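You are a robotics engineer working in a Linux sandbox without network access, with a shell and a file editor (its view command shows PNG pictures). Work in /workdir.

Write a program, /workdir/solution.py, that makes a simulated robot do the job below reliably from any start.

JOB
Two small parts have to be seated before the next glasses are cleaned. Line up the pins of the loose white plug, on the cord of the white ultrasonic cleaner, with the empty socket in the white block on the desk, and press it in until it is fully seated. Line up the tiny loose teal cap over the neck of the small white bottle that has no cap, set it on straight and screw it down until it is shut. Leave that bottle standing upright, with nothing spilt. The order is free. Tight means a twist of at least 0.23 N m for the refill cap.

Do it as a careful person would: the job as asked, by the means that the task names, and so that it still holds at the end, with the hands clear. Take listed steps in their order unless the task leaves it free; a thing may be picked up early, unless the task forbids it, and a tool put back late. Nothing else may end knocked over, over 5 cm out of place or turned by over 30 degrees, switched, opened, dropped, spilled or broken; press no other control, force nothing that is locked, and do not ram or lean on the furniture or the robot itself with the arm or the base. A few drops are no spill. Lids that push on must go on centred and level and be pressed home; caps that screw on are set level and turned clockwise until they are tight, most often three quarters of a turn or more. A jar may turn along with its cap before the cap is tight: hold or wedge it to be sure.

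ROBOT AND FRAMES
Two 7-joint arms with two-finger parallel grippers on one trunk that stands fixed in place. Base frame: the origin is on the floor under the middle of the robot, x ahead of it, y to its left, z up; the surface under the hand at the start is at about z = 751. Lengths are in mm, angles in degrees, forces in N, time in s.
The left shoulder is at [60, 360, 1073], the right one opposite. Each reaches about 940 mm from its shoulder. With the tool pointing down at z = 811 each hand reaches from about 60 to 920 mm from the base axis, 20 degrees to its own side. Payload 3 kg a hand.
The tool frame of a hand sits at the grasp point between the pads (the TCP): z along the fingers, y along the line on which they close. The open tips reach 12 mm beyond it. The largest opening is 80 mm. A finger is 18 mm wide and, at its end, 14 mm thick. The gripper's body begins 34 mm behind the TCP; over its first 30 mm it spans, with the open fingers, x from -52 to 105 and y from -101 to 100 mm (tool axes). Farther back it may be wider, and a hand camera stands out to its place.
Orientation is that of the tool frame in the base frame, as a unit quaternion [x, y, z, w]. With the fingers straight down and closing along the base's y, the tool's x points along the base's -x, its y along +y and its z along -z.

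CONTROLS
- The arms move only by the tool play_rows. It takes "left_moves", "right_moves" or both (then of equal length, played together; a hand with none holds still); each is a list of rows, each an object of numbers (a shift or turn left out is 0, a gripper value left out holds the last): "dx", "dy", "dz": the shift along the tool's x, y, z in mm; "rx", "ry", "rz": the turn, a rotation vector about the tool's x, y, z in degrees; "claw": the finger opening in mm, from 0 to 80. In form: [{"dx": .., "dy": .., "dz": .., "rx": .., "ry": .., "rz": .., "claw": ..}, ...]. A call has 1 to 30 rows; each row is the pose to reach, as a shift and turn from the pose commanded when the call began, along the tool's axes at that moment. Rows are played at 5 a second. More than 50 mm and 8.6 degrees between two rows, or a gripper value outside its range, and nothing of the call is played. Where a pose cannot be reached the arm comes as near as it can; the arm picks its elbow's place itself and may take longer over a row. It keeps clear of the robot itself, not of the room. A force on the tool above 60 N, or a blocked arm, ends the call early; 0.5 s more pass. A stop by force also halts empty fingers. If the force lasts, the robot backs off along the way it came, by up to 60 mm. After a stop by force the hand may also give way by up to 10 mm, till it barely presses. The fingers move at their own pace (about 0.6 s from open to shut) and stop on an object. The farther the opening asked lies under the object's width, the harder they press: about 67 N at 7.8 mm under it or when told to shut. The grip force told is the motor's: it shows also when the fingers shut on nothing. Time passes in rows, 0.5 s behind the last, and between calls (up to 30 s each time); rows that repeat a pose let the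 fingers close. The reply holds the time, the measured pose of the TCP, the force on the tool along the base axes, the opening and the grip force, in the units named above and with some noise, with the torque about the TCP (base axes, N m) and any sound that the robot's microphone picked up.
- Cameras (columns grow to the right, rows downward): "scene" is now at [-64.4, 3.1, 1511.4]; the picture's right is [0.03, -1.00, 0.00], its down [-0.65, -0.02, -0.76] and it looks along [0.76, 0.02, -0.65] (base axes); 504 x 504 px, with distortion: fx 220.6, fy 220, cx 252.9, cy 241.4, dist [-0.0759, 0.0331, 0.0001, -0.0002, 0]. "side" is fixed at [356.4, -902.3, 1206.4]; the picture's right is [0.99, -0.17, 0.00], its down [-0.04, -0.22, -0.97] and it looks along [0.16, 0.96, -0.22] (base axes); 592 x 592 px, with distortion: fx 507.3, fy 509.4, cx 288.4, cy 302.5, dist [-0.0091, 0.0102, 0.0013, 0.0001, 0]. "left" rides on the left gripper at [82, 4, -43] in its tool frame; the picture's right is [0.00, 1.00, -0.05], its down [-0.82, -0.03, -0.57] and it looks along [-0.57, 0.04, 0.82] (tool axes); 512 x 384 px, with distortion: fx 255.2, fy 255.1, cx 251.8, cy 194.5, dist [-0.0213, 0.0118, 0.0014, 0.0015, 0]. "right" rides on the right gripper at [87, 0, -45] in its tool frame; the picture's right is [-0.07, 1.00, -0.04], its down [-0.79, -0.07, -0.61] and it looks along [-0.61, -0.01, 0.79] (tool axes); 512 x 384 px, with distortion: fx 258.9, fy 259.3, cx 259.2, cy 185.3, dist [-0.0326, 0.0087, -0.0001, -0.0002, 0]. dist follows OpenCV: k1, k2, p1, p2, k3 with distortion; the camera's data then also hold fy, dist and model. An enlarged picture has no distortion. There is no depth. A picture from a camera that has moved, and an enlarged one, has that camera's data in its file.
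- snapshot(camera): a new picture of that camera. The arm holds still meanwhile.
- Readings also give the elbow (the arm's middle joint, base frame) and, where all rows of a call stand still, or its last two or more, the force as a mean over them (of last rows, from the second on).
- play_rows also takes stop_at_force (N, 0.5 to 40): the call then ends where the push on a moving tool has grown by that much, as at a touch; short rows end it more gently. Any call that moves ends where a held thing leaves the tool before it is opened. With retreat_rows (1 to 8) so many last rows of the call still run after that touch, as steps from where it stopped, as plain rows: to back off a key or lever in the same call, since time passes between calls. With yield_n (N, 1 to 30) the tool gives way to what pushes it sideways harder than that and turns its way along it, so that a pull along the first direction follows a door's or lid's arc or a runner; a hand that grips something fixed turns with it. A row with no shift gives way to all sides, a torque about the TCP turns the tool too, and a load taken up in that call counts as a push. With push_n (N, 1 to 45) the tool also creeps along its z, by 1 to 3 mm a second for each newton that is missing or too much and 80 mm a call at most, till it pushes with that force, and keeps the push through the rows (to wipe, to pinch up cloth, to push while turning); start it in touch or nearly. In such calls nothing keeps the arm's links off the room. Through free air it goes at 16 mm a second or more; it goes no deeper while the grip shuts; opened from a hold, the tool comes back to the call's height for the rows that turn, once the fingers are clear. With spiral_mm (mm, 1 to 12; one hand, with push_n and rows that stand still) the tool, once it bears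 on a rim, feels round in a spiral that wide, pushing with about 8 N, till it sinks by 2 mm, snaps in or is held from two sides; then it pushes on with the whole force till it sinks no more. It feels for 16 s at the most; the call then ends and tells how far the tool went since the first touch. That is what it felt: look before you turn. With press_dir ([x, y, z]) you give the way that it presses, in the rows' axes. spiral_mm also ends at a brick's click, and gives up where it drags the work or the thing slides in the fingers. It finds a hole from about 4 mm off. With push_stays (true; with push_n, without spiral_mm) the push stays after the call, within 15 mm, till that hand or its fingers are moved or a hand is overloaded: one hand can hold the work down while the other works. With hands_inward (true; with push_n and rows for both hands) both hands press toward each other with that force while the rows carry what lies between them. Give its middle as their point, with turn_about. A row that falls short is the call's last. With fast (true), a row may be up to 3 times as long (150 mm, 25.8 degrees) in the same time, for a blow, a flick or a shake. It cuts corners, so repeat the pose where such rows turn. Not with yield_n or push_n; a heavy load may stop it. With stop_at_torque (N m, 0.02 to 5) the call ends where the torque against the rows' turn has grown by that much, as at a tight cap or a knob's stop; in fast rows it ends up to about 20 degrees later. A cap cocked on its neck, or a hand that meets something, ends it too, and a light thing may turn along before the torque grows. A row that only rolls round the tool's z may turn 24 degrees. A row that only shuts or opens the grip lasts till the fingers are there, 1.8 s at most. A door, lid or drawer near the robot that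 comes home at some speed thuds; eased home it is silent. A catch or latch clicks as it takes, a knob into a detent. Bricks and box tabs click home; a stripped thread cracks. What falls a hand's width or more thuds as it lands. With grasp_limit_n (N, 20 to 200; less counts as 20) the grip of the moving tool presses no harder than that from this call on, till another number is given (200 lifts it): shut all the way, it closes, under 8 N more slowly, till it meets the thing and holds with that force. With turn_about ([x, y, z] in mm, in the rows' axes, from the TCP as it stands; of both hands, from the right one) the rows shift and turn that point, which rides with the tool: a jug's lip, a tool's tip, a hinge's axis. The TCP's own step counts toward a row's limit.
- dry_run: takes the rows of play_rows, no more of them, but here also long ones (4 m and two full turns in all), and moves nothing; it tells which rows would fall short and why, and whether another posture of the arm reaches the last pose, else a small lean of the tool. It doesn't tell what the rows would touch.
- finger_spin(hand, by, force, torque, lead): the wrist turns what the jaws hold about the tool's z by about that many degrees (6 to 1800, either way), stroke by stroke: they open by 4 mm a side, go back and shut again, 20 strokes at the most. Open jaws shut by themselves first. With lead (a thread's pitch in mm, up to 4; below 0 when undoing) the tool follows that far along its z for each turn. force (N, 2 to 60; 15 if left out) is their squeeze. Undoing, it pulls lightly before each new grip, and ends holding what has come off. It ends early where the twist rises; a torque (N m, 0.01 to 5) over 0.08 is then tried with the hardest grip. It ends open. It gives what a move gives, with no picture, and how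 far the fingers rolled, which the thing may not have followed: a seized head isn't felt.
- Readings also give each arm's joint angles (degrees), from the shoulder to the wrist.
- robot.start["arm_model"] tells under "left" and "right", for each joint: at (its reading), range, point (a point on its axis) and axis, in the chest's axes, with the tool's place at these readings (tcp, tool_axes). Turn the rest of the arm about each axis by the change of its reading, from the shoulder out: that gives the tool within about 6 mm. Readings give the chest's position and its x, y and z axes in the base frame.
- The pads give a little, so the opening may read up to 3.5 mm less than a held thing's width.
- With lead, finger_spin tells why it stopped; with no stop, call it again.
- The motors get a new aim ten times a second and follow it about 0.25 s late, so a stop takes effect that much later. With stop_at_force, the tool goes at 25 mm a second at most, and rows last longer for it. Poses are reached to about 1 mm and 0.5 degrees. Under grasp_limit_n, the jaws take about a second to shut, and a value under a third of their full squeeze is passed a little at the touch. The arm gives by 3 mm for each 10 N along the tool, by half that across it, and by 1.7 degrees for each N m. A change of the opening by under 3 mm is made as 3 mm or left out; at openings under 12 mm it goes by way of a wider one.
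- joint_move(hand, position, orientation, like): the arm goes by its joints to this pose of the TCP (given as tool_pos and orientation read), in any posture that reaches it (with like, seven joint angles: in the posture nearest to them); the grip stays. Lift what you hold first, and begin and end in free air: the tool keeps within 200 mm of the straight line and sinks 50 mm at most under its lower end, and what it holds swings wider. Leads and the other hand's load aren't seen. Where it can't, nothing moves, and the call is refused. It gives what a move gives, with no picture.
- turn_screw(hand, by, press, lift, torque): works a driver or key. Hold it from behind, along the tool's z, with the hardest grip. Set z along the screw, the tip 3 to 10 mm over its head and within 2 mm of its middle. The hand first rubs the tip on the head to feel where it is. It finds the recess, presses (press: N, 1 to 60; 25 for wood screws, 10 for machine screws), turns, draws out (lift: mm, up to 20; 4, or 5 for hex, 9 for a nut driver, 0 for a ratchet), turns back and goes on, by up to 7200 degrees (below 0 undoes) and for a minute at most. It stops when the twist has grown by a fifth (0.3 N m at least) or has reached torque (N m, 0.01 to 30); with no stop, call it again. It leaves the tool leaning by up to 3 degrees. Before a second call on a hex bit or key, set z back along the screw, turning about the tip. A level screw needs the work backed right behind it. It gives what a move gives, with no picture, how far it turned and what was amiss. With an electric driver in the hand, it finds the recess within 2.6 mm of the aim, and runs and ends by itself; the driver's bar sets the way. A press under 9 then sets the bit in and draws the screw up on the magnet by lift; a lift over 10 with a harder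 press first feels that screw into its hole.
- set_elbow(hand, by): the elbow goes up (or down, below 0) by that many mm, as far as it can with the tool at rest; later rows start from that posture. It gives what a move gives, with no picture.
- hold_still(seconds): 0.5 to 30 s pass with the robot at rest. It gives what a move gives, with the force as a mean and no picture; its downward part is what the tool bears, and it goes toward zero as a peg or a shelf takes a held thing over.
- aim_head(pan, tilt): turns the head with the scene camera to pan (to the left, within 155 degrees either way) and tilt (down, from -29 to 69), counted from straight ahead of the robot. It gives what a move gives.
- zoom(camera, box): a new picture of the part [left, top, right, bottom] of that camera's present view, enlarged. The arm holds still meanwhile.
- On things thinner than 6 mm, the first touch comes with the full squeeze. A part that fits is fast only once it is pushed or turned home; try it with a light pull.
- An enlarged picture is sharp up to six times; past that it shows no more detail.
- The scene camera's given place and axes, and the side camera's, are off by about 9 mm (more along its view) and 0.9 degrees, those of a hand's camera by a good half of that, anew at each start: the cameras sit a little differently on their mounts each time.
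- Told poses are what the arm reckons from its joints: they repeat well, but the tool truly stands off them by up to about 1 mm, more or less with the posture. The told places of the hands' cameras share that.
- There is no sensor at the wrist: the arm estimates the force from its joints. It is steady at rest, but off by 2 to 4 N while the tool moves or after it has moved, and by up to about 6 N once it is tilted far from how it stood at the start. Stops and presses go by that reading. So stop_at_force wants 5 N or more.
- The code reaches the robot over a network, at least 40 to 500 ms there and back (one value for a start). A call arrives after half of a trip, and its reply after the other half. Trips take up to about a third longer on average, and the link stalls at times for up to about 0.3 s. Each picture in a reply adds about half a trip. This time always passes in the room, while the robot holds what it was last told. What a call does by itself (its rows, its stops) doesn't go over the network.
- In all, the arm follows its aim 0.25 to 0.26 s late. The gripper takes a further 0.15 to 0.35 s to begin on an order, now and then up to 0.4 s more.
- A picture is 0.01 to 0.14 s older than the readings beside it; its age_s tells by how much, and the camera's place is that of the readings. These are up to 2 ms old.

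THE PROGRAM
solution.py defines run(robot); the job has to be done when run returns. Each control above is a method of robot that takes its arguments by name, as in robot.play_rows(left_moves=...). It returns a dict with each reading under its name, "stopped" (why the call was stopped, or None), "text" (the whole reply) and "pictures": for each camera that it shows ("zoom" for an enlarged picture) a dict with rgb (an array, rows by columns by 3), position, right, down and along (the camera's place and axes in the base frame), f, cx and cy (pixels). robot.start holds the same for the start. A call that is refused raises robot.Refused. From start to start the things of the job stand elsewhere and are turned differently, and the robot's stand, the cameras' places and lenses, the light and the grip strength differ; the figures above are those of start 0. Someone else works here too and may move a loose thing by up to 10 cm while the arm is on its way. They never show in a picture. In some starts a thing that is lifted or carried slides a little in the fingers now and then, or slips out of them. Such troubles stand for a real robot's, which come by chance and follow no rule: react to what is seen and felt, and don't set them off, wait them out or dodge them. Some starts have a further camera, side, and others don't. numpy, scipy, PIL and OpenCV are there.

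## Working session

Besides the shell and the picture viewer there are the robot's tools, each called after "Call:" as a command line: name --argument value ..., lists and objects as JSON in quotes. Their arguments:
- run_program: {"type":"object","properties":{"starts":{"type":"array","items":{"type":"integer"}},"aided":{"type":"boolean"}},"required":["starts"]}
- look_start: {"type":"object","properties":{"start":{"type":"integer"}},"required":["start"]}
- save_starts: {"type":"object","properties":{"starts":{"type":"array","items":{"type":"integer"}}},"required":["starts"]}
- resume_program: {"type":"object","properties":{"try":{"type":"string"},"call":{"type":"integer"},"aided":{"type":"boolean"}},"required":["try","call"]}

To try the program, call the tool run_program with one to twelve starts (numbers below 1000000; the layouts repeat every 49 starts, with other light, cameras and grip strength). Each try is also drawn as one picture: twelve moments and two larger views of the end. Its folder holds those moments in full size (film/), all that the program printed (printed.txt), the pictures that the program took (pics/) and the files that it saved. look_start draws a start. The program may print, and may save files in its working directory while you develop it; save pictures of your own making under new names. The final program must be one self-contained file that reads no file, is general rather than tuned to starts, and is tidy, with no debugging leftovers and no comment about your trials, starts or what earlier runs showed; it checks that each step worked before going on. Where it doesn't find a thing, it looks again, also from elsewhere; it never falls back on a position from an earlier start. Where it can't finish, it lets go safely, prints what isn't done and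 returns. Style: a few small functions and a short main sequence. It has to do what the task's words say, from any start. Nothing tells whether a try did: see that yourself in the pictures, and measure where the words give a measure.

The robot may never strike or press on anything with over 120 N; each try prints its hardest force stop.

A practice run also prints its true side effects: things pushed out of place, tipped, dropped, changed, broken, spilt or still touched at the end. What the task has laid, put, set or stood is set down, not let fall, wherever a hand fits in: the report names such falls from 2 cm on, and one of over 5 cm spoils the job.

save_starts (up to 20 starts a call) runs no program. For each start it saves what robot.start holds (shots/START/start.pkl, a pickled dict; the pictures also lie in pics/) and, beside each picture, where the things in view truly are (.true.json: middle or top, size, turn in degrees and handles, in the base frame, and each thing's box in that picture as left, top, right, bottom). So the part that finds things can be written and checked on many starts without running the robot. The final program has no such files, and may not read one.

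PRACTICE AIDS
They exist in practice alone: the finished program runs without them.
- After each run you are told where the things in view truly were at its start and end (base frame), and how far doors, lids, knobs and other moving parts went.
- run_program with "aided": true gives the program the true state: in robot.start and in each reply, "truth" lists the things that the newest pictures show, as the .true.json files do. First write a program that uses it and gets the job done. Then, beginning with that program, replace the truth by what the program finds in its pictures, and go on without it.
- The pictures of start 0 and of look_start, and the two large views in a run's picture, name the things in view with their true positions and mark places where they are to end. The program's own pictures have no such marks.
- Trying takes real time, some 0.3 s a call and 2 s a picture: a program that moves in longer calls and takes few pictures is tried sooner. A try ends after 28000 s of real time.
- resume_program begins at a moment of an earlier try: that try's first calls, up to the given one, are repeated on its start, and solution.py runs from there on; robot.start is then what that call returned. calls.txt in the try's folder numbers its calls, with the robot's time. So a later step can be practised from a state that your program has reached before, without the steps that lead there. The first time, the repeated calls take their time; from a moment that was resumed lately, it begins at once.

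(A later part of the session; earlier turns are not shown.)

```bash
cd /workdir && cat src/h_plug.py src/i_plugging.py src/j_main.py
```

```text
# ---------------------------------------------------------------- the plug

def seat_of(room, out=0.0):
    """The plug's pose in the socket, cord down, or that far out of it."""
    return room.desk @ pose((-11.5 - out, 0, 80), (0, 0, -90)) @ pose(turn=(90, 0, 0))


def about(point, turn):
    """The motion that turns things about a point, by a rotation vector."""
    return pose(point, turn) @ pose(-point)


def coil(hand, cord):
    """The turn of an upright hand at that place that would take the coils out of the cord: its writhe, undone."""
    far = np.outer(np.geomspace(3, 3000, 150), UP)
    line = np.r_[hand + far[::-1], np.linspace(hand, cord[0] + 10 * UP, 10)[:-1],
                 cord + np.linspace(10 * UP, 0, len(cord)), cord[-1] - far]
    steps, apart = np.gradient(line, axis=0), line[:, None] - line
    return -np.degrees(((np.cross(steps[:, None], steps) * apart).sum(2) / (length(apart) ** 3 + 1)).sum() / 2)


def unwinding(room, plug, cord):
    """The turn about the vertical that points the plug's cord at the robot and leaves no coil in it.

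    A cord that arches right over the plug may pass on either side of the hand.
    """
    turns = np.arange(-720, 721, 360) - bearing(plug[:3, 1] @ room.desk[:3, :3])
    unwinding.coil = coil(plug[:3, 3], cord)  # DEBUG
    return min((turns[abs(turns - coil(hand, cord)).argmin()] for hand in apply(plug, [(-15, 0, 0), (15, 0, 0)])), key=abs)


def hindrance(arm, grasp, cord, claw=PLUG_CLAW):
    """How badly the hand gets into the cord, or its fingertips into other things, on the way to a grasp."""
    centres, radii = arm.kin.hand_spheres(claw)
    tips = np.array([(0, side * (claw / 2 + 7), 2) for side in (1, -1)])
    swept = np.concatenate([apply(inverse(grasp), cord) + back * UP for back in range(0, 80, 5)])
    depths = (np.r_[radii + 7, 14, 14] - cdist(swept, np.r_[centres, tips])).reshape(16, -1).max(1).clip(0)
    gap = np.min(arm.cell.room.clearance(apply(grasp, tips)[None], 11, ()))
    return depths.sum() / 14 + max(0, 4 - gap)


def threads(grasp, cord):
    """Whether the cord would end up between the fingers, or under one."""
    x, y, z = apply(inverse(grasp), cord).T
    return ((abs(x) < 10) & (abs(y) < PLUG_CLAW / 2 + 10) & (z < 10)).any()


def side_grasps(plug, slants):
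    """Ways to take the plug by its sides: tool pose, the plug's pose in the hand once it is squared, and merit."""
    for skew, level in itertools.product((0, 15, -15, 28, -28, 36, -36), (1, 0)):
        across = unit(apply(pose(turn=skew * UP), plug[:3, 0] * (1, 1, level)))
        angle = np.degrees(np.arccos(min(1, across @ plug[:3, 0])))
        if abs(across @ plug[:3, 2]) < 0.35 and angle < 39 and (level or abs(plug[2, 0]) > 0.1):
            squared = about(plug[:3, 3], angle * unit(np.cross(plug[:3, 0], across))) @ plug
            for slant, way_round in itertools.product(slants, (1, -1)):
                grip = tool_pose((0, 0, 0), 90 * way_round, -slant * way_round) @ pose(-7 * UP)
                yield squared @ grip, inverse(grip), -(angle / 28) ** 2


def end_grasps(plug):
    """The same for taking it by its ends, beside the cord, as is needed to roll it over."""
    for slant, way_round in itertools.product(range(0, 360, 10), (0, 180)) if abs(plug[2, 0]) > 0.7 else ():
        grip = tool_pose(2 * UP, way_round, slant) @ pose(-19.5 * UP)
        yield plug @ grip, inverse(grip), -1 - abs(grip[2, 2]) ** 8


def lift_route(grasp, spot, swing):
    """Poses that take the plug, bring it over the spot with the fingers down and swing it round there."""
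    swinging = [tool_pose(spot + 85 * UP, heading_of(grasp) + swing * k / 3) for k in range(4)]
    return [grasp @ pose(-75 * UP), grasp, shifted(grasp, 20 * UP), *swinging]


def elbow_room(room, spot):
    """The merit of a spot in the desk frame, by its distance from the bottle."""
    return min(0, length(np.subtract(spot, room.boxes["bottle"][0])) - 170) / 30


def plan_plugging(cell, plug, cord):
    """A plan that takes the plug from the desk to the socket in one grasp, or None."""
    room, routes, merits = cell.room, [], []
    turn = unwinding(room, plug, cord)
    for grasp, held, merit in side_grasps(plug, range(10, 70, 8)):
        merit -= hindrance(cell.right, grasp, cord) + 6 * threads(grasp, cord)
        merit -= ((np.degrees(np.arccos(-held[2, 2])) - 40) / 30) ** 2
        for spot, short in itertools.product(((-180, 55, 0), (-195, 100, 0), (-240, 110, 0)), (0, 45)):
            route = lift_route(grasp, room.at(*spot), turn - np.clip(turn, -short, short))
            routes.append(route + [seat_of(room, out) @ inverse(held) for out in (50, 0)])
            merits.append(merit + elbow_room(room, spot) - short / 200)
    return best_plan(arm.choose(routes, PLUG_CLAW, merits, margin=20, least=3) for arm in cell.arms if routes)


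def easy_moves(room, plug, cord):
    """Motions towards the open desk that the springy cord will put up with: round its last bend and round the cleaner."""
    turn, moves = unwinding(room, plug, cord), []
    for arc in range(-70, 50, 12):
        ease = np.sign(turn - arc) * np.clip(abs(turn - arc) - 150, 0, 90)
        move = about(cord[-1], arc * UP) @ about(cord[10], ease * UP)
        place = (inverse(room.desk) @ move @ plug)[:3, 3]
        moves.append((move, elbow_room(room, place) - (length(place - (-190, 100, 25)) / 80) ** 2))
    return sorted(moves, key=lambda pair: -pair[1])[:3]


def plan_shifting(cell, plug, cord):
    """A plan that lays the plug on an open part of the desk, pins down and its cord partly unwound, or None."""
    moves, routes, merits = easy_moves(cell.room, plug, cord), [], []
    for grasp, held, merit in (*side_grasps(plug, range(0, 360, 10)), *end_grasps(plug)):
        if grasp[2, 2] > 0 or cell.right.hand_gaps([[grasp]], PLUG_CLAW)[0] < 3:
            continue
        merit -= hindrance(cell.right, grasp, cord) / 3
        for (move, room_there), lean in itertools.product(moves, range(-50, 51, 10)):
            put = tool_pose((move @ grasp)[:3, 3], heading_of(move @ grasp), lean)
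            put[2, 3] += cell.room.desk[2, 3] + 1 - apply(put @ held, np.concatenate(PLUG))[:, 2].min()
            if put[2, 3] > cell.room.desk[2, 3] + 17:
                routes.append([grasp @ pose(-75 * UP), grasp, shifted(grasp, 15 * UP), shifted(put, 15 * UP), put, put @ pose(-75 * UP)])
                merits.append(merit + room_there - 3 * np.arccos((put @ held)[2, :3] @ (0, 0.3, 0.95)))
    return best_plan(arm.choose(routes, PLUG_CLAW, merits, margin=20, least=3) for arm in cell.arms if routes)


def plan_dragging(cell, cord):
    """A plan that draws the plug by its cord, in an arc round the cleaner, out to the open desk, or None."""
    outlet, routes, merits = cell.room.at(*CORD_OUTLET), [], []
    arc = bearing(cell.room.at(-195, 100, 0) - outlet) - bearing(cord[0] - outlet)
    for k, skew, way_round, lean in itertools.product(range(12, 70, 6), (0, 20, -20), (0, 180), range(-50, 51, 10)):
        place = np.maximum(cord[k], (-np.inf, -np.inf, outlet[2]))
        grasp = tool_pose(place, bearing(cord[k + 3] - cord[k - 3]) + skew + way_round, lean)
        drawn = [pose(outlet, arc * share * UP) @ shifted(grasp, -outlet) for share in (0, 1 / 3, 2 / 3, 1)]
        routes.append([grasp @ pose(-75 * UP), *drawn, drawn[-1] @ pose(-75 * UP)])
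        merits.append(-hindrance(cell.right, grasp, cord, 36) - k / 50 - abs(skew) / 40 - length(place - cord[k]) / 5)
    return best_plan(arm.choose(routes, 36, merits, margin=20, least=3) for arm in cell.arms)


def reach_for_plug(plan, plug):
    """Follow the plan as far as its grasp, looking at the plug twice on the way in case it has moved."""
    _, arm, route, _ = begin([plan])
    arm.grip(PLUG_CLAW)
    seen = plug
    for short in (32, 0):
        share, seen = fit(PLUG, seen, [arm.view(seen[:3, 3], 55)], (3, 3, 1, 4, 4, 4), (10, 7, 5, 4, 3, 2, 1.5, 1.5))
        moved = (seen - plug)[:3, 3] * (1, 1, 0)
        log('  confirm plug', round(share,2), (seen - plug)[:3, 3], turn_of(inverse(plug) @ seen))  # DEBUG
        if share < 0.55 or length(moved) > 15:
            arm.move(route[0], 15)
            raise Failed("the plug is no longer where it was seen")
        arm.approach(shifted(route[1], moved) @ pose(-short * UP))


def shift_plug(plan, plug):
    reach_for_plug(plan, plug)
    try:
        plan.arm.take(37)
        plan.arm.put_down(plan.route[2:-1])
    finally:
        plan.arm.withdraw(PLUG_CLAW, 75)


def drag_plug(plan):
    _, arm, route, _ = begin([plan])
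    arm.grip(36)
    arm.approach(route[1])
    try:
        arm.take(5, 20)
        arm.carry(route[2:-1])
    finally:
        arm.withdraw(36, 75)


def enter_socket(arm, held):
    """Bring the pins of the held plug into the holes, far enough for it to stay there."""
    room = arm.cell.room

    def gap():
        return (inverse(seat_of(room)) @ arm.tool @ held)[2, 3]

    for _ in range(3):
        plug = arm.tool @ held
        view = arm.view(plug[:3, 3], 42)
        share, seen = fit(PLUG, plug, [view], (0.3, 3, 3, 5, 0.3, 0.3), (6, 5, 4, 3, 2, 1.5, 1.2, 1))
        d = inverse(plug) @ seen; log('  in hand', round(share,2), d[:3, 3], turn_of(d)); store('hand', view=pack(view), plug=plug, seen=seen)  # DEBUG
        held = inverse(arm.tool) @ seen
        ready, near, home = (seat_of(room, out) @ inverse(held) for out in (50, 27, 6))
        if not arm.choose([[ready, home]], PLUG_CLAW, seeds=()):
            raise Failed("the plug has turned in the fingers")
        arm.settle(near)
        show(arm, '  near', PN + ['socket'])  # DEBUG
        arm.move(home, 2, stop_at_force=8)
        show(arm, '  touch %.1f' % gap(), PN)  # DEBUG
        if gap() > 15.5:
            arm.press(room.desk[:3, 0], 15, spiral_mm=5)
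            show(arm, '  spiral %.1f' % gap(), PN)  # DEBUG
        if gap() < 15.5:
            arm.move(shifted(arm.tool, (gap() - 4) * room.desk[:3, 0]), 2, stop_at_force=15)
            show(arm, '  in %.1f' % gap(), PN)  # DEBUG
            return
        arm.carry([ready])
    raise Failed("the pins did not find the holes")


def insert_plug(plan, plug):
    """Carry the plug to the socket and leave it sticking there; failing that, lay it on the desk again."""
    _, arm, route, _ = plan
    reach_for_plug(plan, plug)
    try:
        arm.take(37)
        arm.carry(route[2:-1])
        try:
            enter_socket(arm, inverse(route[-1]) @ seat_of(arm.cell.room))
        except Failed:
            arm.put_down([route[-2], route[-3], shifted(route[-3], -60 * UP)])
            raise
    finally:
        arm.withdraw(PLUG_CLAW, 70)


def bring_plug(cell):
    """Lay the plug where one grasp can bring it to the socket, if need be, and stick it in."""
    for moves in range(4):
        plug, cord = find_plug(cell)
        cell.right.park()
        direct = plan_plugging(cell, plug, cord)
        shift = None if direct and direct.worth > 0.8 - 1.5 * moves else plan_shifting(cell, plug, cord)
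        if shift:
            shift_plug(shift, plug)
        elif direct:
            return insert_plug(direct, plug)
        else:
            drag_plug(plan_dragging(cell, cord))
    raise Failed("the plug could not be laid within reach")


def press_plug(cell):
    """Press the plug home with the tips of the shut fingers, harder each time till it snaps in."""
    room, routes, merits = cell.room, [], []
    inward = room.desk[:3, 0]
    for lean, heading, way_round in itertools.product((85, 75, 65), (0, 15, -15, 30), (1, -1)):
        tip = room.desk @ tool_pose((-23, 0, 80), heading + 90 - 90 * way_round, lean * way_round) @ pose(-12 * UP)
        routes.append([shifted(tip, ahead * inward) for ahead in (-60, 12)])
        merits.append(-((90 - lean) / 20) ** 2 - (heading / 20) ** 2 + way_round / 4)
    _, arm, route, _ = begin([arm.choose(routes, 0, merits, margin=20, least=3) for arm in cell.arms])

    def gap():
        return (route[1] - arm.tool)[:3, 3] @ inward - 14

    log('  press with', arm.side, brief(route[0]))  # DEBUG
    arm.grip(0, 20)
    try:
        arm.move(route[1], 3, stop_at_force=6)
        show(arm, '  touch %.1f' % gap(), PN)  # DEBUG
        if gap() < -6:
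            raise Failed("the plug is not in the socket")
        for force in (18, 30, 40, 45):
            arm.press(inward, force)
            show(arm, '  press %d %.1f' % (force, gap()), PN)  # DEBUG
            if "snap" in cell.state["text"]:
                return arm.press(inward, force)
        arm.move(shifted(arm.tool, 2 * inward))
        if gap() > 3.5 and "snap" not in cell.state["text"]:
            raise Failed("the plug did not go home")
    finally:
        arm.move(route[0], 10)
        show(arm, '  after', PN + ['socket'])  # DEBUG
        arm.grip(80)


def socket_is_empty(cell):
    cell.park()
    holes = cell.room.at(0, 0, 80)
    return find_holes(cell.view(holes, 70), holes[2]) is not None


def plug_in(cell):
    find_bottle(cell)
    if socket_is_empty(cell):
        bring_plug(cell)
    press_plug(cell)
    if socket_is_empty(cell):
        raise Failed("the plug has come out again")


# ---------------------------------------------------------------- the job

def persist(step, cell, tries):
    """Try the step till it works; tells whether it did."""
    for count in range(tries):
        cell.variety = 0.15 * count
        try:
            step(cell)
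            return True
        except Failed as trouble:
            print(f"{step.__name__}, try {count + 1}: {trouble}")
            log('TROUBLE', step.__name__, trouble); dump()  # DEBUG
    return False


def run(robot):
    cell = Cell(robot)
    ready = persist(survey, cell, 3)
    if not (ready and persist(plug_in, cell, 7)):
        print("Not done: the plug is not seated in the socket.")
    if not (ready and persist(shut_bottle, cell, 7)):
        print("Not done: the cap is not screwed tight on the bottle.")
    persist(Cell.park, cell, 3)
```

```bash
cd /workdir && cat src/d_view.py src/e_fit.py src/f_find.py
```

```text
# ---------------------------------------------------------------- pictures

class View:
    """A picture with its camera."""

    def __init__(self, picture, correction=np.eye(4)):
        self.rgb = cv2.GaussianBlur(np.asarray(picture["rgb"], np.float32), (0, 0), 1)
        axes = np.array([picture[name] for name in ("right", "down", "along")]).T
        self.pose = pose(picture["position"], turn_of(axes)) @ correction
        self.focal, self.middle = picture["f"], np.array([picture["cx"], picture["cy"]])
        self.size = np.array(self.rgb.shape[1::-1])
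        self.tones = 3 * self.rgb - 2 * self.rgb.mean(2, keepdims=True)

    def project(self, points):
        local = apply(inverse(self.pose), points)
        return self.middle + self.focal * local[..., :2] / local[..., 2:]

    def rays(self, pixels):
        return unit(np.insert(pixels - self.middle, 2, self.focal, -1)) @ self.pose[:3, :3].T

    def on_level(self, pixels, height):
        eye, rays = self.pose[:3, 3], self.rays(pixels)
        return eye + rays * (height - eye[2]) / rays[..., 2:]

    def scale(self, point):
        """Pixels to the mm at that point."""
        return self.focal / apply(inverse(self.pose), point)[..., 2]

    def disc(self, height, width):
        """A filter kernel of that width in mm, for things at that height in the middle of the picture."""
        size = int(width * self.scale(self.on_level(self.size / 2, height))) | 1
        return cv2.getStructuringElement(cv2.MORPH_ELLIPSE, (size, size))


def circle(radius, height=0.0):
    angles = np.linspace(0, 2 * np.pi, 48, endpoint=False)
    return np.c_[radius * np.cos(angles), radius * np.sin(angles), np.full(48, height)]


def sample(image, pixels):
    return cv2.remap(image, pixels.astype(np.float32), None, cv2.INTER_LINEAR, borderMode=cv2.BORDER_REPLICATE)


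def find_holes(view, height):
    """Pixels of the socket's left and right hole: a pair of black dots on a wide, light ground."""
    grey = view.rgb.mean(2)
    ground = cv2.morphologyEx(grey, cv2.MORPH_CLOSE, view.disc(height, 10))
    dark = 0.65 - grey / (ground + 1)
    labels, count = ndimage.label(dark > 0)
    dots = np.reshape(ndimage.center_of_mass(dark, labels, range(1, count + 1)), (-1, 2))[:, ::-1]
    places = view.on_level(dots, height)
    best, found = 0.45, None
    for pair in np.argwhere(length(places[:, None] - places - (0, 19, 0)) < 6):
        around = places[pair].mean(0) + np.r_[circle(3), circle(19)][:, ::-1]
        light = sample(grey, view.project(around[None]))
        contrast = (light.min() - sample(grey, dots[None, pair]).max()) / (light.max() + 10)
        if contrast > best:
            best, found = contrast, dots[pair]
    return found


def calibrate(sights, desk):
    """From sights of the holes (camera, view, pixels): the desk frame and how each camera really sits."""
    spreads = {"scene": [5, 5, 11, 0.6, 0.6, 0.6], "left": [3, 3, 7, 0.3, 0.3, 0.3], "right": [3, 3, 7, 0.3, 0.3, 0.3]}

    def unpack(x):
        errors = x[4:].reshape(3, 6) * list(spreads.values())
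        return desk @ pose(x[:3], x[3] * UP), dict(zip(spreads, pose(errors[:, :3], errors[:, 3:])))

    def misses(x):
        frame, corrections = unpack(x)
        holes, found = apply(frame, [(0, 9.5, 80), (0, -9.5, 80)]), [x[4:]]
        for camera, view, pixels in sights:
            local = apply(inverse(view.pose @ corrections[camera]), holes)
            a, b = (pixels - view.middle) * local[:, 2:] / view.focal - local[:, :2]
            found += [(a + b) / 0.8, (a - b) * view.scale(holes[0]) / 0.15]
        return np.concatenate(found)

    calibrate.n = len(sights)  # DEBUG
    return unpack(least_squares(misses, np.zeros(22), loss="soft_l1", f_scale=2).x)


# ---------------------------------------------------------------- shapes and their outlines

def turned(*profile):
    """Points of a body of revolution, from pairs of radius and height."""
    return np.concatenate([circle(*ring) for ring in profile])


def rounded_box(size, radius):
    ball = unit(np.array(list(itertools.product((-1, -0.4, -0.01, 0.01, 0.4, 1), repeat=3))))
    return np.sign(ball) * (np.array(size) / 2 - radius) + radius * ball


# A shape is a list of convex parts. The origin is under the cap and the bottle, and in the plug's middle.
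CAP = [turned((12.2, 0), (12.2, 14), (11.4, 15.2))]
BOTTLE = [turned((19.5, 0), (22.1, 2.6), (22.1, 75.5), (19, 84.3), (9.7, 91)), turned((9.7, 90), (9.7, 104))]
PLUG = [rounded_box((35, 39, 23), 4), apply(pose(2 * UP, (90, 0, 0)), turned((5.2, 18.5), (5.2, 34))),
        *(turned((2.3, -11), (2.3, -29), (1.1, -31)) + (x, 0, 0) for x in (-9.5, 9.5))]


def outline(shape, place, view):
    """Points on the shape's silhouette, their pixels, and the outward directions there in the picture."""
    points, normals, hulls = [], [], []
    for part in shape:
        part = apply(place, part)
        ring = cv2.convexHull(view.project(part).astype(np.float32), returnPoints=False)[:, 0]
        corners = part[np.r_[ring, ring[0]]]
        pixels = view.project(corners)
        sides = np.diff(pixels, axis=0)
        outward = unit(sides[:, ::-1] * (1, -1))
        run = np.r_[0, length(sides).cumsum()]
        stops = np.arange(0, run[-1], view.scale(place[:3, 3]))
        points.append(np.array([np.interp(stops, run, values) for values in corners.T]).T)
        normals.append(outward[np.searchsorted(run, stops, "right") - 1])
        hulls.append((outward, (outward * pixels[1:]).sum(1)))
    points, normals = np.concatenate(points), np.concatenate(normals)
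    pixels = view.project(points)
    shown = ((pixels > 5) & (pixels < view.size - 5)).all(1)
    for outward, levels in hulls:
        shown &= (pixels @ outward.T - levels).max(1) > -0.1
    return points[shown], pixels[shown], normals[shown]


def edges(shape, place, view, reach):
    """For each outline point: how a change of pose moves it, the way to the nearby edge, its blur and its strength."""
    points, pixels, normals = outline(shape, place, view)
    if not len(points):
        return np.zeros((0, 9))
    ways, scale = np.linspace(-reach, reach, 31), view.scale(points)[:, None]
    line = pixels[:, None] + (ways * scale)[..., None] * normals[:, None]
    ahead, behind = (sample(view.tones, line + side * normals[:, None]) for side in (1.5, -1.5))
    change = length(ahead - behind) / (length(ahead + behind).mean(1, keepdims=True) + 100)
    odds = (change * np.exp(-(ways / reach) ** 2) + 1e-4) ** 4
    odds /= odds.sum(1, keepdims=True)
    way = odds @ ways
    rays = view.rays(pixels) @ view.pose[:3, :3]
    across = np.c_[normals, -(normals * rays[:, :2]).sum(1) / rays[:, 2]] @ view.pose[:3, :3].T @ place[:3, :3]
    swing = np.radians(np.cross(apply(inverse(place), points), across))
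    return np.c_[across, swing, way, odds @ ways ** 2 - way ** 2, np.tanh(change.max(1) / 0.04) ** 2]


def fit(shape, place, views, freedom, reaches=(8, 6, 4, 3, 2, 1.5, 1, 1, 0.7)):
    """Move the shape till its outline lies on edges. Gives the share of it that does, and the pose.

    freedom tells how far it may shift along and turn about each of its axes in one round.
    """
    for reach in reaches:
        found = np.concatenate([edges(shape, place, view, reach) for view in views])
        J, (way, blur, strength) = found[:, :6] * freedom, found[:, 6:].T
        weighted = J.T * strength / (blur + way ** 2 + (reach / 3) ** 2) / 5
        step = np.linalg.solve(weighted @ J + np.eye(6), weighted @ way) * freedom
        place = place @ pose(step[:3], step[3:])
    return Fit((strength * (abs(way) < reach / 2)).sum() / (len(way) + 1), place)


def best_fit(fits):
    return max(fits, key=lambda found: found.share)


def blobs(view, colour, height, narrow, wide):
    """Places at that height where a patch between two widths stands out by that colour, the strongest first."""
    signal = cv2.morphologyEx(np.log(view.rgb + 25) @ np.float32(colour), cv2.MORPH_OPEN, view.disc(height, narrow))
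    ring = [np.roll(signal, step, (0, 1)) for step in circle(len(view.disc(height, wide)) / 2)[::2, :2].astype(int)]
    peaks = cv2.GaussianBlur(signal - np.sort(ring, axis=0)[18], view.disc(height, 2 * narrow).shape, 0)
    rows, columns = np.nonzero((peaks == cv2.dilate(peaks, view.disc(height, 3 * narrow))) & (peaks > 0.03))
    return view.on_level(np.c_[columns, rows][np.argsort(-peaks[rows, columns])], height)


# ---------------------------------------------------------------- finding things

def survey(cell):
    """Find the socket, and with it the desk frame and the true seats of the cameras."""
    for arm in cell.arms:
        arm.move(arm.rest)
    height = 751 + 80
    for pan, y in ((0, -170), (-20, -400), (10, 100)):
        cell.turn_head(pan, 45)
        view = cell.view((870, y, height), 260)
        holes = find_holes(view, height)
        if holes is not None:
            break
    else:
        raise Failed("the socket was not found")
    sights = [("scene", view, holes)]
    cell.room.desk = pose(view.on_level(holes, height).mean(0) - 80 * UP)
    cell.room.boxes["unknown"] = [(-620, -80, 0), (-220, 600, 110)]
    for arm in (cell.right, cell.left):
        for side, slope, distance, roll in ((180, 35, 400, 180), (180, 22, 250, 180), (205, 35, 260, 260),
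                                            (155, 35, 260, 100), (180, 45, 230, 20)):
            target = cell.room.at(0, 0, 80)
            if arm.aim(target, side, slope, distance, (roll, roll - 30, roll + 30)):
                view = arm.view(target, 70)
                holes = find_holes(view, target[2])
                if holes is not None:
                    sights.append((arm.side, view, holes))
                    cell.room.desk, corrections = calibrate(sights, cell.room.desk)
        arm.park()
        if sum(sight[0] == arm.side for sight in sights) < 2:
            raise Failed("the socket could not be seen from near by")
    cell.corrections = corrections
    cell.turn_head(0, 45)


def spots(cell, low, high, colour, height, narrow, wide):
    """Where a thing may be in a part of the desk, with the camera that shows it: the head's, then a hand's."""
    room, low, high = cell.room, np.array(low), np.array(high)
    middle = room.at(*(low + high) / 2, height)
    cell.park()
    for camera, side in ((cell, None), (cell.right, 250), (cell.right, 130)):
        if side is None or camera.aim(middle, side, 60, 420):
            view = camera.view(middle, max(high - low) / 2)
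            places = blobs(view, colour, middle[2], narrow, wide)
            local = apply(inverse(room.desk), places)[:, :2]
            places = places[((local > low) & (local < high)).all(1)]
            yield from [(camera, place) for place in places if not room.hides(place, view.pose[:3, 3])][:3]


def measure(camera, shape, foot, rise=4):
    """The fit of an upright thing that stands near that point; rise is how far its height may be off."""
    height = shape[-1][:, 2].max()
    view = camera.view(foot + height / 2 * UP, 35 + height / 2.5)
    place = fit(shape, pose(foot), [view], (8, 8, 0, 0, 0, 0), (18, 14, 10, 7, 5)).place
    return fit(shape, place, [view], (4, 4, rise, 0, 0, 0), (4, 3, 2, 1.5, 1.5, 1.2, 1.2, 1.2))


def find_bottle(cell):
    """The foot of the bottle that stands in front of the cleaner, and whether the cap is on it."""
    for name in ("unknown", "bottle"):
        cell.room.boxes.pop(name, None)
    for camera, place in spots(cell, (-630, -100), (-210, 610), WHITE, 78, 20, 70):
        share, place = measure(camera, BOTTLE, place - 78 * UP, rise=0)
        if share > 0.65:
            foot = place[:3, 3]
            cell.room.note_bottle(foot)
            view = camera.view(foot + 90 * UP, 60)
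            top, body = np.log(sample(view.rgb, view.project(foot + np.outer((104, 50), UP))[None])[0] + 25) @ TEAL
            return foot, top - body > 0.15
    raise Failed("no standing bottle was found")


def fit_cap(views, middle):
    """The pose of the loose cap, whichever way up it lies. Its open end shows a rim around a hollow."""
    guesses = [pose(middle, spin * UP) @ pose(turn=(tip, 0, 0)) for spin, tip in ((0, 0), (0, 90), (60, 90), (120, 90))]
    share, cap = best_fit(fit(CAP, guess @ pose(-7.6 * UP), views, (5, 5, 5, 10, 10, 0), (14, 10, 7, 5, 4, 3, 2, 1.5, 1.5, 1.5))
                          for guess in guesses)
    ends = (cap, cap @ pose(15.2 * UP, (180, 0, 0)))
    view, k = min(itertools.product(views, (0, 1)), key=lambda pair: unit(pair[0].pose[:3, 3] - middle) @ ends[pair[1]][:3, 2])
    rim, inside = sample(view.rgb[..., 1], view.project(apply(ends[k], np.array([circle(10.8), circle(8)]))))
    fit_cap.hollow = abs(rim - inside).mean() / rim.mean()  # DEBUG
    return Fit(share, ends[k] if abs(rim - inside).mean() > 0.12 * rim.mean() else ends[1 - k])


def find_cap(cell):
    arm = cell.right
    for _, place in spots(cell, (-630, -200), (-100, 610), TEAL, 10, 12, 45):
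        views = [arm.view(place, 40) for side in (235, 180, 125) if arm.aim(place, side, 45, 260)]
        if len(views) > 1:
            share, cap = fit_cap(views, place)
            if share > 0.7:
                return cap
    raise Failed("the cap was not found")


def confirm(arm, shape, foot, slack):
    """The exact foot of a thing, by a look from the hand just before it is touched."""
    share, place = measure(arm, shape, foot)
    if share < 0.6 or length(place[:3, 3] - foot) > slack:
        raise Failed("a thing is no longer where it was seen")
    return place[:3, 3]


def whiteness(view):
    """A picture in which the plug and its cord stand out from the mat, its print and the desk."""
    return np.log(view.rgb + 0.4 * view.rgb.mean()) @ np.float32((0.55, 1, -0.55))


def cord_votes(view, height):
    """For each pixel, from -1 to 1, how much it looks like a part of the cord."""
    vote = np.tanh(cv2.morphologyEx(whiteness(view), cv2.MORPH_TOPHAT, view.disc(height, 16)) / 0.12 - 0.8)
    vote[[0, -1]] = vote[:, [0, -1]] = 0
    return vote


def trace_cord(room, views, cords, goal, slack):
    """The cord's course from one of these beginnings to within slack of the goal, by a beam search in steps of 10 mm."""
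    votes, scores = [cord_votes(view, room.desk[2, 3] + 50) for view in views], np.zeros(len(cords))
    for rest in range(CORD_LENGTH, 0, -10):
        parents = RNG.integers(len(cords), size=30000)
        last = unit(cords[parents, -1] - cords[parents, -2])
        ahead = unit(RNG.normal(last, 0.3))
        points = cords[parents, -1:] + ahead[:, None] * [[3.3], [6.7], [10]]
        tips, height = points[:, -1], points[:, -1, 2] - room.desk[2, 3]
        scores = scores[parents] - 3 * length(ahead - last) ** 2 - np.maximum(-height, height / 300)
        scores -= np.maximum(0, length(tips - goal) - rest - slack)
        for vote, view in zip(votes, views):
            pixels = view.project(cords)
            fresh = (length(pixels[:, :-3] - pixels[:, -1:]) > 7 * view.scale(cords[:, -1:])).all(1)
            scores += np.minimum(sample(vote, view.project(points)).mean(1), fresh[parents]) * 4 / len(views)
        order = np.argsort(-scores)
        keep = order[np.sort(np.unique(tips[order] // 4 @ (1, 1e3, 1e6), return_index=True)[1])[:800]]
        cords, scores = np.concatenate([cords[parents[keep]], tips[keep, None]], 1), scores[keep]
    trace_cord.score = scores[0]  # DEBUG
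    return ndimage.gaussian_filter1d(ndimage.zoom(cords[0], (3, 1), order=1), 2, axis=0, mode="nearest")


def spot_plug(room, views):
    """About where the plug is: the white lump to which the cord leads from the cleaner."""
    outlet = room.at(*CORD_OUTLET)
    end = trace_cord(room, views, RNG.normal(outlet, (10, 10, 2), (800, 1, 3)) + [(-3, 9, 0), (0, 0, 0)], outlet, np.inf)[-4]
    places = RNG.normal((*end[:2], room.desk[2, 3] + 25), (40, 40, 5), (9000, 3))
    votes = -(length(places - end) / 130) ** 2
    for view in views:
        rings = (view.project(places[:, None] + circle(radius) @ view.pose[:3, :3].T) for radius in (9, 36))
        inside, around = (np.sort(sample(whiteness(view), ring)) for ring in rings)
        votes += np.tanh((inside[:, 16] - around[:, 32]) / 0.2) / len(views)
    return places[votes.argmax()]


def fit_plug(room, views, middle):
    """The pose of the plug that lies near that point, whichever way round."""
    def rated(guess):
        share, place = fit(PLUG, guess, views, (5, 5, 5, 10, 10, 10), (6, 5, 4, 3, 2, 1.5, 1.2))
        lowest = apply(place, np.concatenate(PLUG))[:, 2].min() - room.desk[2, 3] - 1
        return Fit(share + place[2, 2] / 50 - max(0, abs(lowest) - 4) / 60, place)

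    guesses = pose(RNG.normal(middle, 4, (50, 3)), RNG.normal(0, 90, (50, 3)))
    best = best_fit(fit(PLUG[:1], guess, views, (5, 5, 5, 12, 12, 12), (16, 12, 10, 8, 6, 5, 4, 3, 3)) for guess in guesses)
    flips = pose(turn=Rotation.create_group("O").as_rotvec(degrees=True))
    for changes in (flips, pose(RNG.normal(0, 2, (16, 3)), RNG.normal(0, 12, (16, 3))), flips):
        best = best_fit(rated(guess) for guess in (best.place, *best.place @ changes))
    return best


def find_plug(cell):
    """The pose of the loose plug, and the course of its cord from there."""
    arm, room = cell.right, cell.room
    cell.park()
    middle, swing = room.at(-130, 150, 40), RNG.normal(0, 30 * cell.variety)
    near, wide = [], [cell.view(middle, 240)]
    wide += [arm.view(middle, 220) for side in (135, 240) if arm.aim(middle, side + swing, 40, 430)]
    place = spot_plug(room, wide)
    for side, slope in ((250, 45), (190, 75), (185, 40), (125, 50)):
        if arm.aim(place, side + swing, slope, 300):
            near.append(arm.view(place, 70))
            wide.append(arm.view((2 * place + room.at(*CORD_OUTLET)) / 3, 200))
    if len(near) > 1:
        share, plug = fit_plug(room, near, spot_plug(room, wide))
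        if share > 0.7:
            return plug, trace_cord(room, wide, apply(plug, [[(0, -24, 2), (0, -34, 2)]]), room.at(*CORD_OUTLET), 50)
    raise Failed("the plug was not found")
```

```bash
cd /workdir && cat src/g_cap.py; cat dev/aid.py dev/t3.py dev/t4.py dev/mk.sh dev/mkr.sh
```

```text
# ---------------------------------------------------------------- the cap

def hook(arm, held, mouth, heading, turn):
    """Catch the neck with one side of the cap's rim, level the cap and lower it; tells whether it sank on."""
    def at(out, depth, tilt):
        rim = pose(mouth, heading * UP) @ pose((10.3 + out, 0, -depth), (0, tilt, 0))
        return rim @ pose((-10.3, 0, 0), (turn - heading) * UP) @ inverse(held)

    arm.settle(at(2.8, -6, 18))
    path = ((2.8, -2, 18), (2.8, 2, 18), (2.8, 2, 18), (0, 2, 18), (-1.5, 2, 18), (-2.2, 2.3, 12), (-2.8, 2.6, 6),
            (-3.3, 3, 0), (-3.3, 3, 0))
    before = arm.read("wrist_force")[2]
    arm.play([inverse(arm.tool) @ at(*step) for step in path])
    if arm.read("wrist_force")[2] - before < 6:
        arm.move(at(-2, 13, 0), 2, stop_at_force=7)
    return (arm.tool @ held)[2, 3] < mouth[2] - 4


def seat_cap(arm, held, bottle, heading):
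    """Set the held cap on the neck, each new try at a slightly different turn."""
    home = bottle
    for turn in (0, 10, -10, 5, -5, 15, 2, 12, -8, 7, -3, -13):
        arm.carry([tool_pose(bottle + 150 * UP, heading)])
        bottle = confirm(arm, BOTTLE, bottle, 25)
        cap = arm.tool @ held
        cap = fit(CAP, cap, [arm.view(cap[:3, 3], 30)], (0.1, 0.3, 3, 0, 0.5, 0), (6, 4, 3, 2, 1.5, 1)).place
        held = inverse(arm.tool) @ cap
        towards_home = heading if (bottle - home) @ arm.tool[:3, 0] > -6 else heading + 180
        if hook(arm, held, bottle + 104 * UP, towards_home, turn):
            return
    raise Failed("the cap did not go on the neck")


def set_cap(plan, cap, bottle):
    """Pick the upright cap up and set it on the bottle."""
    _, arm, route, _ = begin([plan])
    heading = heading_of(route[0])
    arm.grip(50)
    arm.approach(tool_pose(confirm(arm, CAP, cap, 25) + 60 * UP, heading))
    grasp = tool_pose(confirm(arm, CAP, cap, 25) + 16 * UP, heading)
    arm.approach(grasp)
    try:
        arm.take(24.4)
        arm.carry([shifted(grasp, 125 * UP)])
        seat_cap(arm, pose(16 * UP, (180, 0, 0)), bottle, heading)
    except Failed:
        if arm.holds():
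            arm.put_down([shifted(arm.tool, 25 * UP), shifted(grasp, 125 * UP), grasp])
        raise
    finally:
        arm.withdraw(50, 110)


def rearrange_cap(cell, cap, bottle):
    """Move the cap to an open spot and, unless it is upright, tip it about a quarter turn towards that."""
    middle, axis = apply(cap, 7.6 * UP), cap[:3, 2]
    middle[2] = max(apply(cap, CAP[0])[:, 2].min(), cell.room.desk[2, 3]) + 17.5
    headings = range(0, 360, 20) if abs(axis[2]) > 0.7 else [bearing(axis)]
    moves = [(h + a, lean, lean) for h in headings for a in (0, 180) for lean in (0, 30, 45)]
    if axis[2] < 0.7:
        moves += [move for h in headings for low in (-28, -23, -18) for move in ((h, low, 48), (h + 180, 48, low))]
    places = [cell.room.at(-400, y, 17.5) for y in range(-80, 300, 40)]
    place = min((p for p in places if length(p - bottle) > 190), key=lambda p: length(p - middle))
    routes, merits = [], []
    for (heading, first, last), swing in itertools.product(moves, (0, 70, -70, 140, -140)):
        pick, put = tool_pose(middle, heading, first), tool_pose(place, heading + swing, last)
        routes.append([shifted(T, z * UP) for T, z in ((pick, 110), (pick, 0), (pick, 20), (put, 20), (put, 0))])
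        merits.append(abs(last - first) / 10 - abs(swing) / 200)
    _, arm, route, _ = begin([arm.choose(routes, 50, merits, margin=12) for arm in cell.arms])
    arm.grip(50)
    try:
        arm.approach(route[1])
        arm.take(24.4)
        arm.put_down(route[2:])
    finally:
        arm.grip(50)
        arm.move(shifted(arm.tool, 110 * UP), 20)


def put_cap_on(cell, bottle):
    """Bring the cap to where it can be taken from above, if need be, and set it on the bottle."""
    for _ in range(6):
        cap = find_cap(cell)
        foot = cap[:3, 3]
        stops = ((foot, 130, 0), (foot, 16, 0), (foot, 130, 0), (bottle, 150, 0), (bottle, 122, 18), (bottle, 122, -18))
        routes = [[tool_pose(p + z * UP, heading, lean) for p, z, lean in stops] for heading in range(0, 360, 20)]
        plan = cap[2, 2] > 0.9 and best_plan(arm.choose(routes, 50, margin=20, least=6) for arm in cell.arms)
        if plan:
            return set_cap(plan, foot, bottle)
        rearrange_cap(cell, cap, bottle)
    raise Failed("the cap could not be turned upright")


def plan_screwing(cell, bottle):
    """Plans for one hand to hold the bottle from the side and the other to turn the cap from across it."""
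    holds = []
    for arm, heading in itertools.product(cell.arms, range(0, 360, 15)):
        grips = [tool_pose(bottle + z * UP, heading, lean) @ pose((0, 0, -3)) for lean, z in ((84, 62), (78, 57), (70, 50))]
        plan = arm.choose([[g @ pose((50, 0, -80)), g @ pose((10, 0, -55)), g] for g in grips], 70, margin=15, skip=["bottle"])
        holds += [plan] if plan else []
    options = list(itertools.product((50, 62), (245, 225, 205, 185, 165), (60, 30)))
    pairs = []
    for hold in sorted(holds, key=lambda plan: -plan.worth):
        routes = []
        for lean, across, stroke in options:
            turn = [tool_pose(bottle + 108 * UP, heading_of(hold.route[0]) + across - a, lean) for a in (0, stroke)]
            routes.append([turn[0] @ pose((0, 0, -60)), *turn])
        beside = hold.postures[-1]
        turn = hold.arm.other.choose(routes, 40, [o[2] / 50 for o in options], 20, skip=["bottle"], beside=beside)
        pairs += [(hold, turn)] if turn else []
        if len(pairs) == 8:
            break
    if not pairs:
        raise Failed("there is no room for both hands at the bottle")
    return max(pairs, key=lambda pair: pair[0].worth + pair[1].worth)


def stroke(arm, turns, squeeze, enough):
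    """Turn the cap by each of the turns till the twist is enough, and let go. Gives the twist that it bore."""
    def twist():
        return -arm.other.read("ft_torque")[2]

    arm.grip(0, squeeze)
    down, start = -arm.tool[2, :3], twist()
    for turn in turns:
        steps = [pose(turn=down * a) for a in np.linspace(0, turn, int(turn / 7) + 2)[1:]]
        arm.play(steps, **(dict(push_n=6, press_dir=down.tolist()) if turn > 5 else {}))
        if twist() - start > enough:
            break
    loaded = twist()
    arm.grip(40)
    return min(loaded - start, loaded - twist())


def screw_cap(cell, seen):
    """Hold the bottle and turn the cap down till it has borne the twist twice."""
    hold, turn = plan_screwing(cell, seen)
    holder, arm = hold.arm, turn.arm
    sweep = length(turn_of(inverse(turn.route[1]) @ turn.route[2]))
    with contextlib.ExitStack() as afterwards:
        holder.grip(70)
        holder.travel(hold.postures[0])
        holder.move(shifted(hold.route[1], confirm(holder, BOTTLE, seen, 25) - seen), 15)
        afterwards.callback(holder.move, hold.route[0], 15)
        bottle = confirm(holder, BOTTLE, seen, 25)
        holder.approach(shifted(hold.route[2], bottle - seen))
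        afterwards.callback(holder.withdraw, 70, 50)
        holder.take(43, 45)
        arm.grip(40)
        arm.travel(turn.postures[0])
        afterwards.callback(arm.park)
        grasp = shifted(turn.route[1], confirm(arm, CAP, bottle + 96 * UP, 9) - seen - 95 * UP)
        arm.approach(grasp)
        afterwards.callback(arm.withdraw, 40, 60)
        for _ in range(int(900 / sweep)):
            if stroke(arm, [sweep], 22, 1) > 0.1:
                arm.settle(grasp)
                if all(stroke(arm, [1] * 10, 45, 0.45) > 0.3 for _ in range(2)):
                    return
            grasp = shifted(grasp, -sweep / 180 * UP)
            arm.settle(grasp)
    raise Failed("the cap did not become tight")


def shut_bottle(cell):
    bottle, capped = find_bottle(cell)
    if not capped:
        put_cap_on(cell, bottle)
        bottle, capped = find_bottle(cell)
    if not capped:
        raise Failed("the cap is not on the bottle")
    screw_cap(cell, bottle)


import pickle, time, traceback
np.set_printoptions(precision=2,suppress=True,linewidth=220)
LOG=open('log.txt','w'); CALLS=open('long.txt','w'); DATA={}; CELL=[]; DEPTH=[0]
def log(*a):
    print(*a,file=LOG,flush=True); print(*a,file=CALLS,flush=True)
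def tr(cell=None): return {k:v[-1] for k,v in DATA.get('truth',{}).items()}
def brief(x):
    if isinstance(x,Fit): return 'Fit(%.2f %s)'%(x.share,brief(x.place))
    if isinstance(x,Plan): return 'Plan(%.2f %s %s %s)'%(x.worth,x.arm.side,x.postures[0].round(),brief(x.route[-1]))
    if isinstance(x,np.ndarray) and x.shape==(4,4): return '%s z%s h%.0f'%(x[:3,3].round(1),x[:3,2].round(2),heading_of(x))
    if isinstance(x,np.ndarray) and x.size>12: return 'arr%s'%(x.shape,)
    if isinstance(x,tuple): return ' | '.join(map(brief,x))
    if isinstance(x,float): return '%.2f'%x
    return str(x)
def show(arm,tag,names=()):
    o=arm.cell.state;T=tr();h=arm.side
    log(tag,o['time'],o[h+'_tool_pos'],'F',o[h+'_wrist_force'],'gap',o[h+'_finger_gap'],*[(T[n]['centre'],T[n]['yaw'],T[n]['tilt']) for n in names if n in T])
def pack(v): return dict(rgb=cv2.imencode('.png',v.raw)[1],position=v.pose[:3,3],right=v.pose[:3,0],down=v.pose[:3,1],along=v.pose[:3,2],f=v.focal,cx=v.middle[0],cy=v.middle[1])
def dump(): pickle.dump(DATA,open('data.pkl','wb'))
class Spy:
    def __init__(s,r): s.r=r; s.start=r.start; s.Refused=r.Refused; s.note(r.start); s.n=0
    def note(s,o):
        for t in o.get('truth',[]):
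            if t['name']=='refill cap' and t['centre'][1]>380 and t['centre'][2]>800: continue
            DATA.setdefault('truth',{}).setdefault(t['name'],[]).append(t)
        return o
    def __getattr__(s,n):
        def call(**k):
            s.n+=1
            try: o=s.note(getattr(s.r,n)(**k))
            except s.Refused as e:
                log('REFUSED',s.n,n,e,np.round(k.get('like',0)),np.round(k.get('position',0)),'from',CELL and 'hand' in k and CELL[0].state[k['hand']+'_joint angles']); raise
            h=k.get('hand') or ('left' if 'left_moves' in k else 'right' if 'right_moves' in k else None)
            if h:
                extra=[l[:200] for l in o['text'].split('\n') if not l.startswith(('left_','right_','chest','head','time','right joints','left joints','stops so far'))]
                line=('   #%d'%s.n,n[:5],h[0],o['time'],o[h+'_tool_pos'],'F',o[h+'_wrist_force'],'Tz',o['left_ft_torque'][2],o['right_ft_torque'][2],'gap',o[h+'_finger_gap'],o[h+'_grasp_force'],np.round(o[h+'_joint angles']),{a:b for a,b in k.items() if a in('push_n','stop_at_force','spiral_mm')} or '',extra or '')
                (log if (extra and n=='play_rows' and 'stop_at_force' not in k) or (o['stopped'] and n!='play_rows') else lambda *a:print(*a,file=CALLS,flush=True))(*line)
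            else: print('   #%d'%s.n,n,k.get('camera',''),file=CALLS)
            return o
        return call
_vi=View.__init__
def _v(s,p,*a): _vi(s,p,*a); s.raw=np.asarray(p['rgb'],np.uint8)
View.__init__=_v
_ci=Cell.__init__
def _c(s,r): _ci(s,Spy(r)); CELL[:]=[s]
Cell.__init__=_c
def trace(name,note=None,owner=None):
    f=getattr(owner,name) if owner else globals().get(name)
    if f is None: return
    def g(*a,**k):
        t=time.process_time()
        try: r=f(*a,**k)
        except Failed as e: log('#%d'%CELL[0].robot.n,name,'FAILED',e); raise
        log('#%d'%CELL[0].robot.n,name,brief(r) if r is not None else '',(note(r,*a,**k) or '') if note else '','(%.0fs)'%(time.process_time()-t) if time.process_time()-t>5 else ''); return r
    g.__name__=name
    setattr(owner,name,g) if owner else globals().__setitem__(name,g)
def store(tag,**k): DATA.setdefault(tag,[]).append(k)
def _sv(r,cell):
    DATA['desk']=cell.room.desk; DATA['corr']=cell.corrections
    return 'socket %s yaw %.1f '%(cell.room.at(11,0,80).round(1),turn_of(cell.room.desk)[2]-90)+' '.join(str(np.r_[c[:3,3],turn_of(c)].round(1)) for c in cell.corrections.values())+' n=%d'%calibrate.n
trace('survey',_sv)
trace('measure',lambda r,c,s,f,**k:('cap' if s is CAP else 'bottle')+' '+getattr(c,'side','scene'))
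trace('fit_plug',lambda r,room,v,c:store('fit_plug',views=[pack(x) for x in v],middle=c,r=tuple(r)) or 'n%d sc %.0f'%(len(v),trace_cord.score))
trace('spot_plug',lambda r,room,v:store('cord' if len(v)>3 else 'cord0',views=[pack(x) for x in v],place=r,boxes=dict(room.boxes),score=trace_cord.score))
trace('find_plug',lambda r,cell:DATA['cord'][-1].update(plug=r[0],r=r[1]))
trace('hook',lambda r,arm,held,mouth,h,t:'held %s turn %d depth %.1f'%(brief(held),t,(arm.tool@held)[2,3]-mouth[2]))
trace('stroke',lambda r,arm,*a:'%s gap %s F %s'%(arm.tool[:3,3].round(1),a[1],arm.other.read('wrist_force')))
for n in ('set_cap','plan_screwing','screw_cap'): trace(n)
def attempt(f,*a):
    try: f(*a); return True
    except Failed as e: log('failed',e)
    except Exception: log(traceback.format_exc())
    finally: dump()
trace('fit_cap',lambda r,v,m:store('fit_cap',views=[pack(x) for x in v],middle=m,r=tuple(r),truth=tr().get('refill cap')) or 'hollow %.2f'%fit_cap.hollow)
for n in ('rearrange_cap','plan_plugging','plan_shifting','plan_dragging','shift_plug','drag_plug','insert_plug','press_plug','socket_is_empty','find_bottle'): trace(n)
PN=['ultrasonic cleaner plug']
def resumed(robot,desk,corr):
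    class R:
        start=dict(robot.start); Refused=robot.Refused
        def __getattr__(s,n): return getattr(robot,n)
    R.start['pictures']={}
    for c in ('scene','left','right'):
        o=robot.snapshot(camera=c); p=dict(R.start['pictures'],**o['pictures']); R.start.update(o); R.start['pictures']=p
    cell=Cell(R()); cell.room.desk=np.array(desk); cell.corrections={k:np.array(v) for k,v in corr.items()}
    return cell
trace('unwinding',lambda r,*a:'off %.0f score %.0f cleaner %s'%(r-unwinding.coil,trace_cord.score,tr().get('ultrasonic cleaner',{}).get('centre')))
def finish(cell):
    U=DATA.get('truth',{}).get('ultrasonic cleaner')
    if U: log('CLEANER moved',np.subtract(U[-1]['centre'],U[0]['centre']))
    log('END',cell.state['time']); dump()
    cell.do('aim_head',pan=120,tilt=0)
def run(robot):
    cell=Cell(robot)
    attempt(lambda: persist(survey,cell,2) and persist(plug_in,cell,2))
    attempt(cell.park); finish(cell)
def run(robot):
    cell=resumed(robot,DESK,CORR); room=cell.room; arm=cell.right; room.boxes['bottle']=BOTTLE0
    plug=PLUG0; first=True
    for yaw,roll,slant in ((0,20,25),(0,-20,45),(20,0,25),(-20,0,45),(15,15,40),(-15,15,40),(0,27,40),(25,0,40),(-25,0,15),(0,12,40)):
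        G=[plug@pose(turn=(0,roll,yaw))@tool_pose((0,0,0),90*w,-slant*w)@pose(-7*UP) for w in (1,-1)]
        if first:
            p=begin([arm.choose([[g@pose(-75*UP),g] for g in G],56)]); w=int(not np.allclose(p.route[1],G[0])); first=False; arm.grip(56)
        g=G[w]; arm.move(g@pose(-45*UP),15); arm.settle(g); arm.grip(0); g1=arm.read('finger_gap')
        v=arm.view(plug[:3,3],45); s,P=fit(PLUG,plug,[v],(3,3,2,8,8,8),(10,8,7,5,4,3,2,1.5,1.5))
        rel=turn_of(inverse(plug@pose(turn=(0,roll,yaw)))@P)
        arm.grip(float(g1+4)); arm.grip(0); log(yaw,roll,slant,'gap',g1,arm.read('finger_gap'),round(s,2),rel)
        arm.grip(56); arm.move(g@pose(-45*UP),15)
        v=arm.view(plug[:3,3],55); s,plug=best_fit(fit(PLUG,about(plug[:3,3],a*UP)@plug,[v],(3,3,1,4,4,6),(10,8,7,5,4,3,2,1.5,1.5)) for a in (0,15,-15)); log('   ',round(s,2))
    cell.do('aim_head',pan=120,tilt=0)
#!/bin/bash
# mk.sh test-file [src parts...]
cd /workdir; t=$1; cat src/[a-y]_*.py dev/aid.py $t > solution.py
#!/bin/bash
# mkr.sh test-file run-folder [index of the plug state]
cd /workdir; dev/mk.sh $1
python - $2 ${3:-0} >> solution.py <<'PY'
import sys,pickle
D=pickle.load(open(f'/workdir/runs/{sys.argv[1]}/data.pkl','rb'))
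print('DESK=',D['desk'].tolist()); print('CORR=',{k:v.tolist() for k,v in D['corr'].items()})
if 'cord' in D:
    e=D['cord'][int(sys.argv[2])]; print('BOTTLE0=',[[float(x) for x in p] for p in e['boxes']['bottle']])
    if 'plug' in e: print('PLUG0=np.array(',e['plug'].tolist(),')'); print('CORD0=np.array(',e['r'].round(1).tolist(),')')
PY
```

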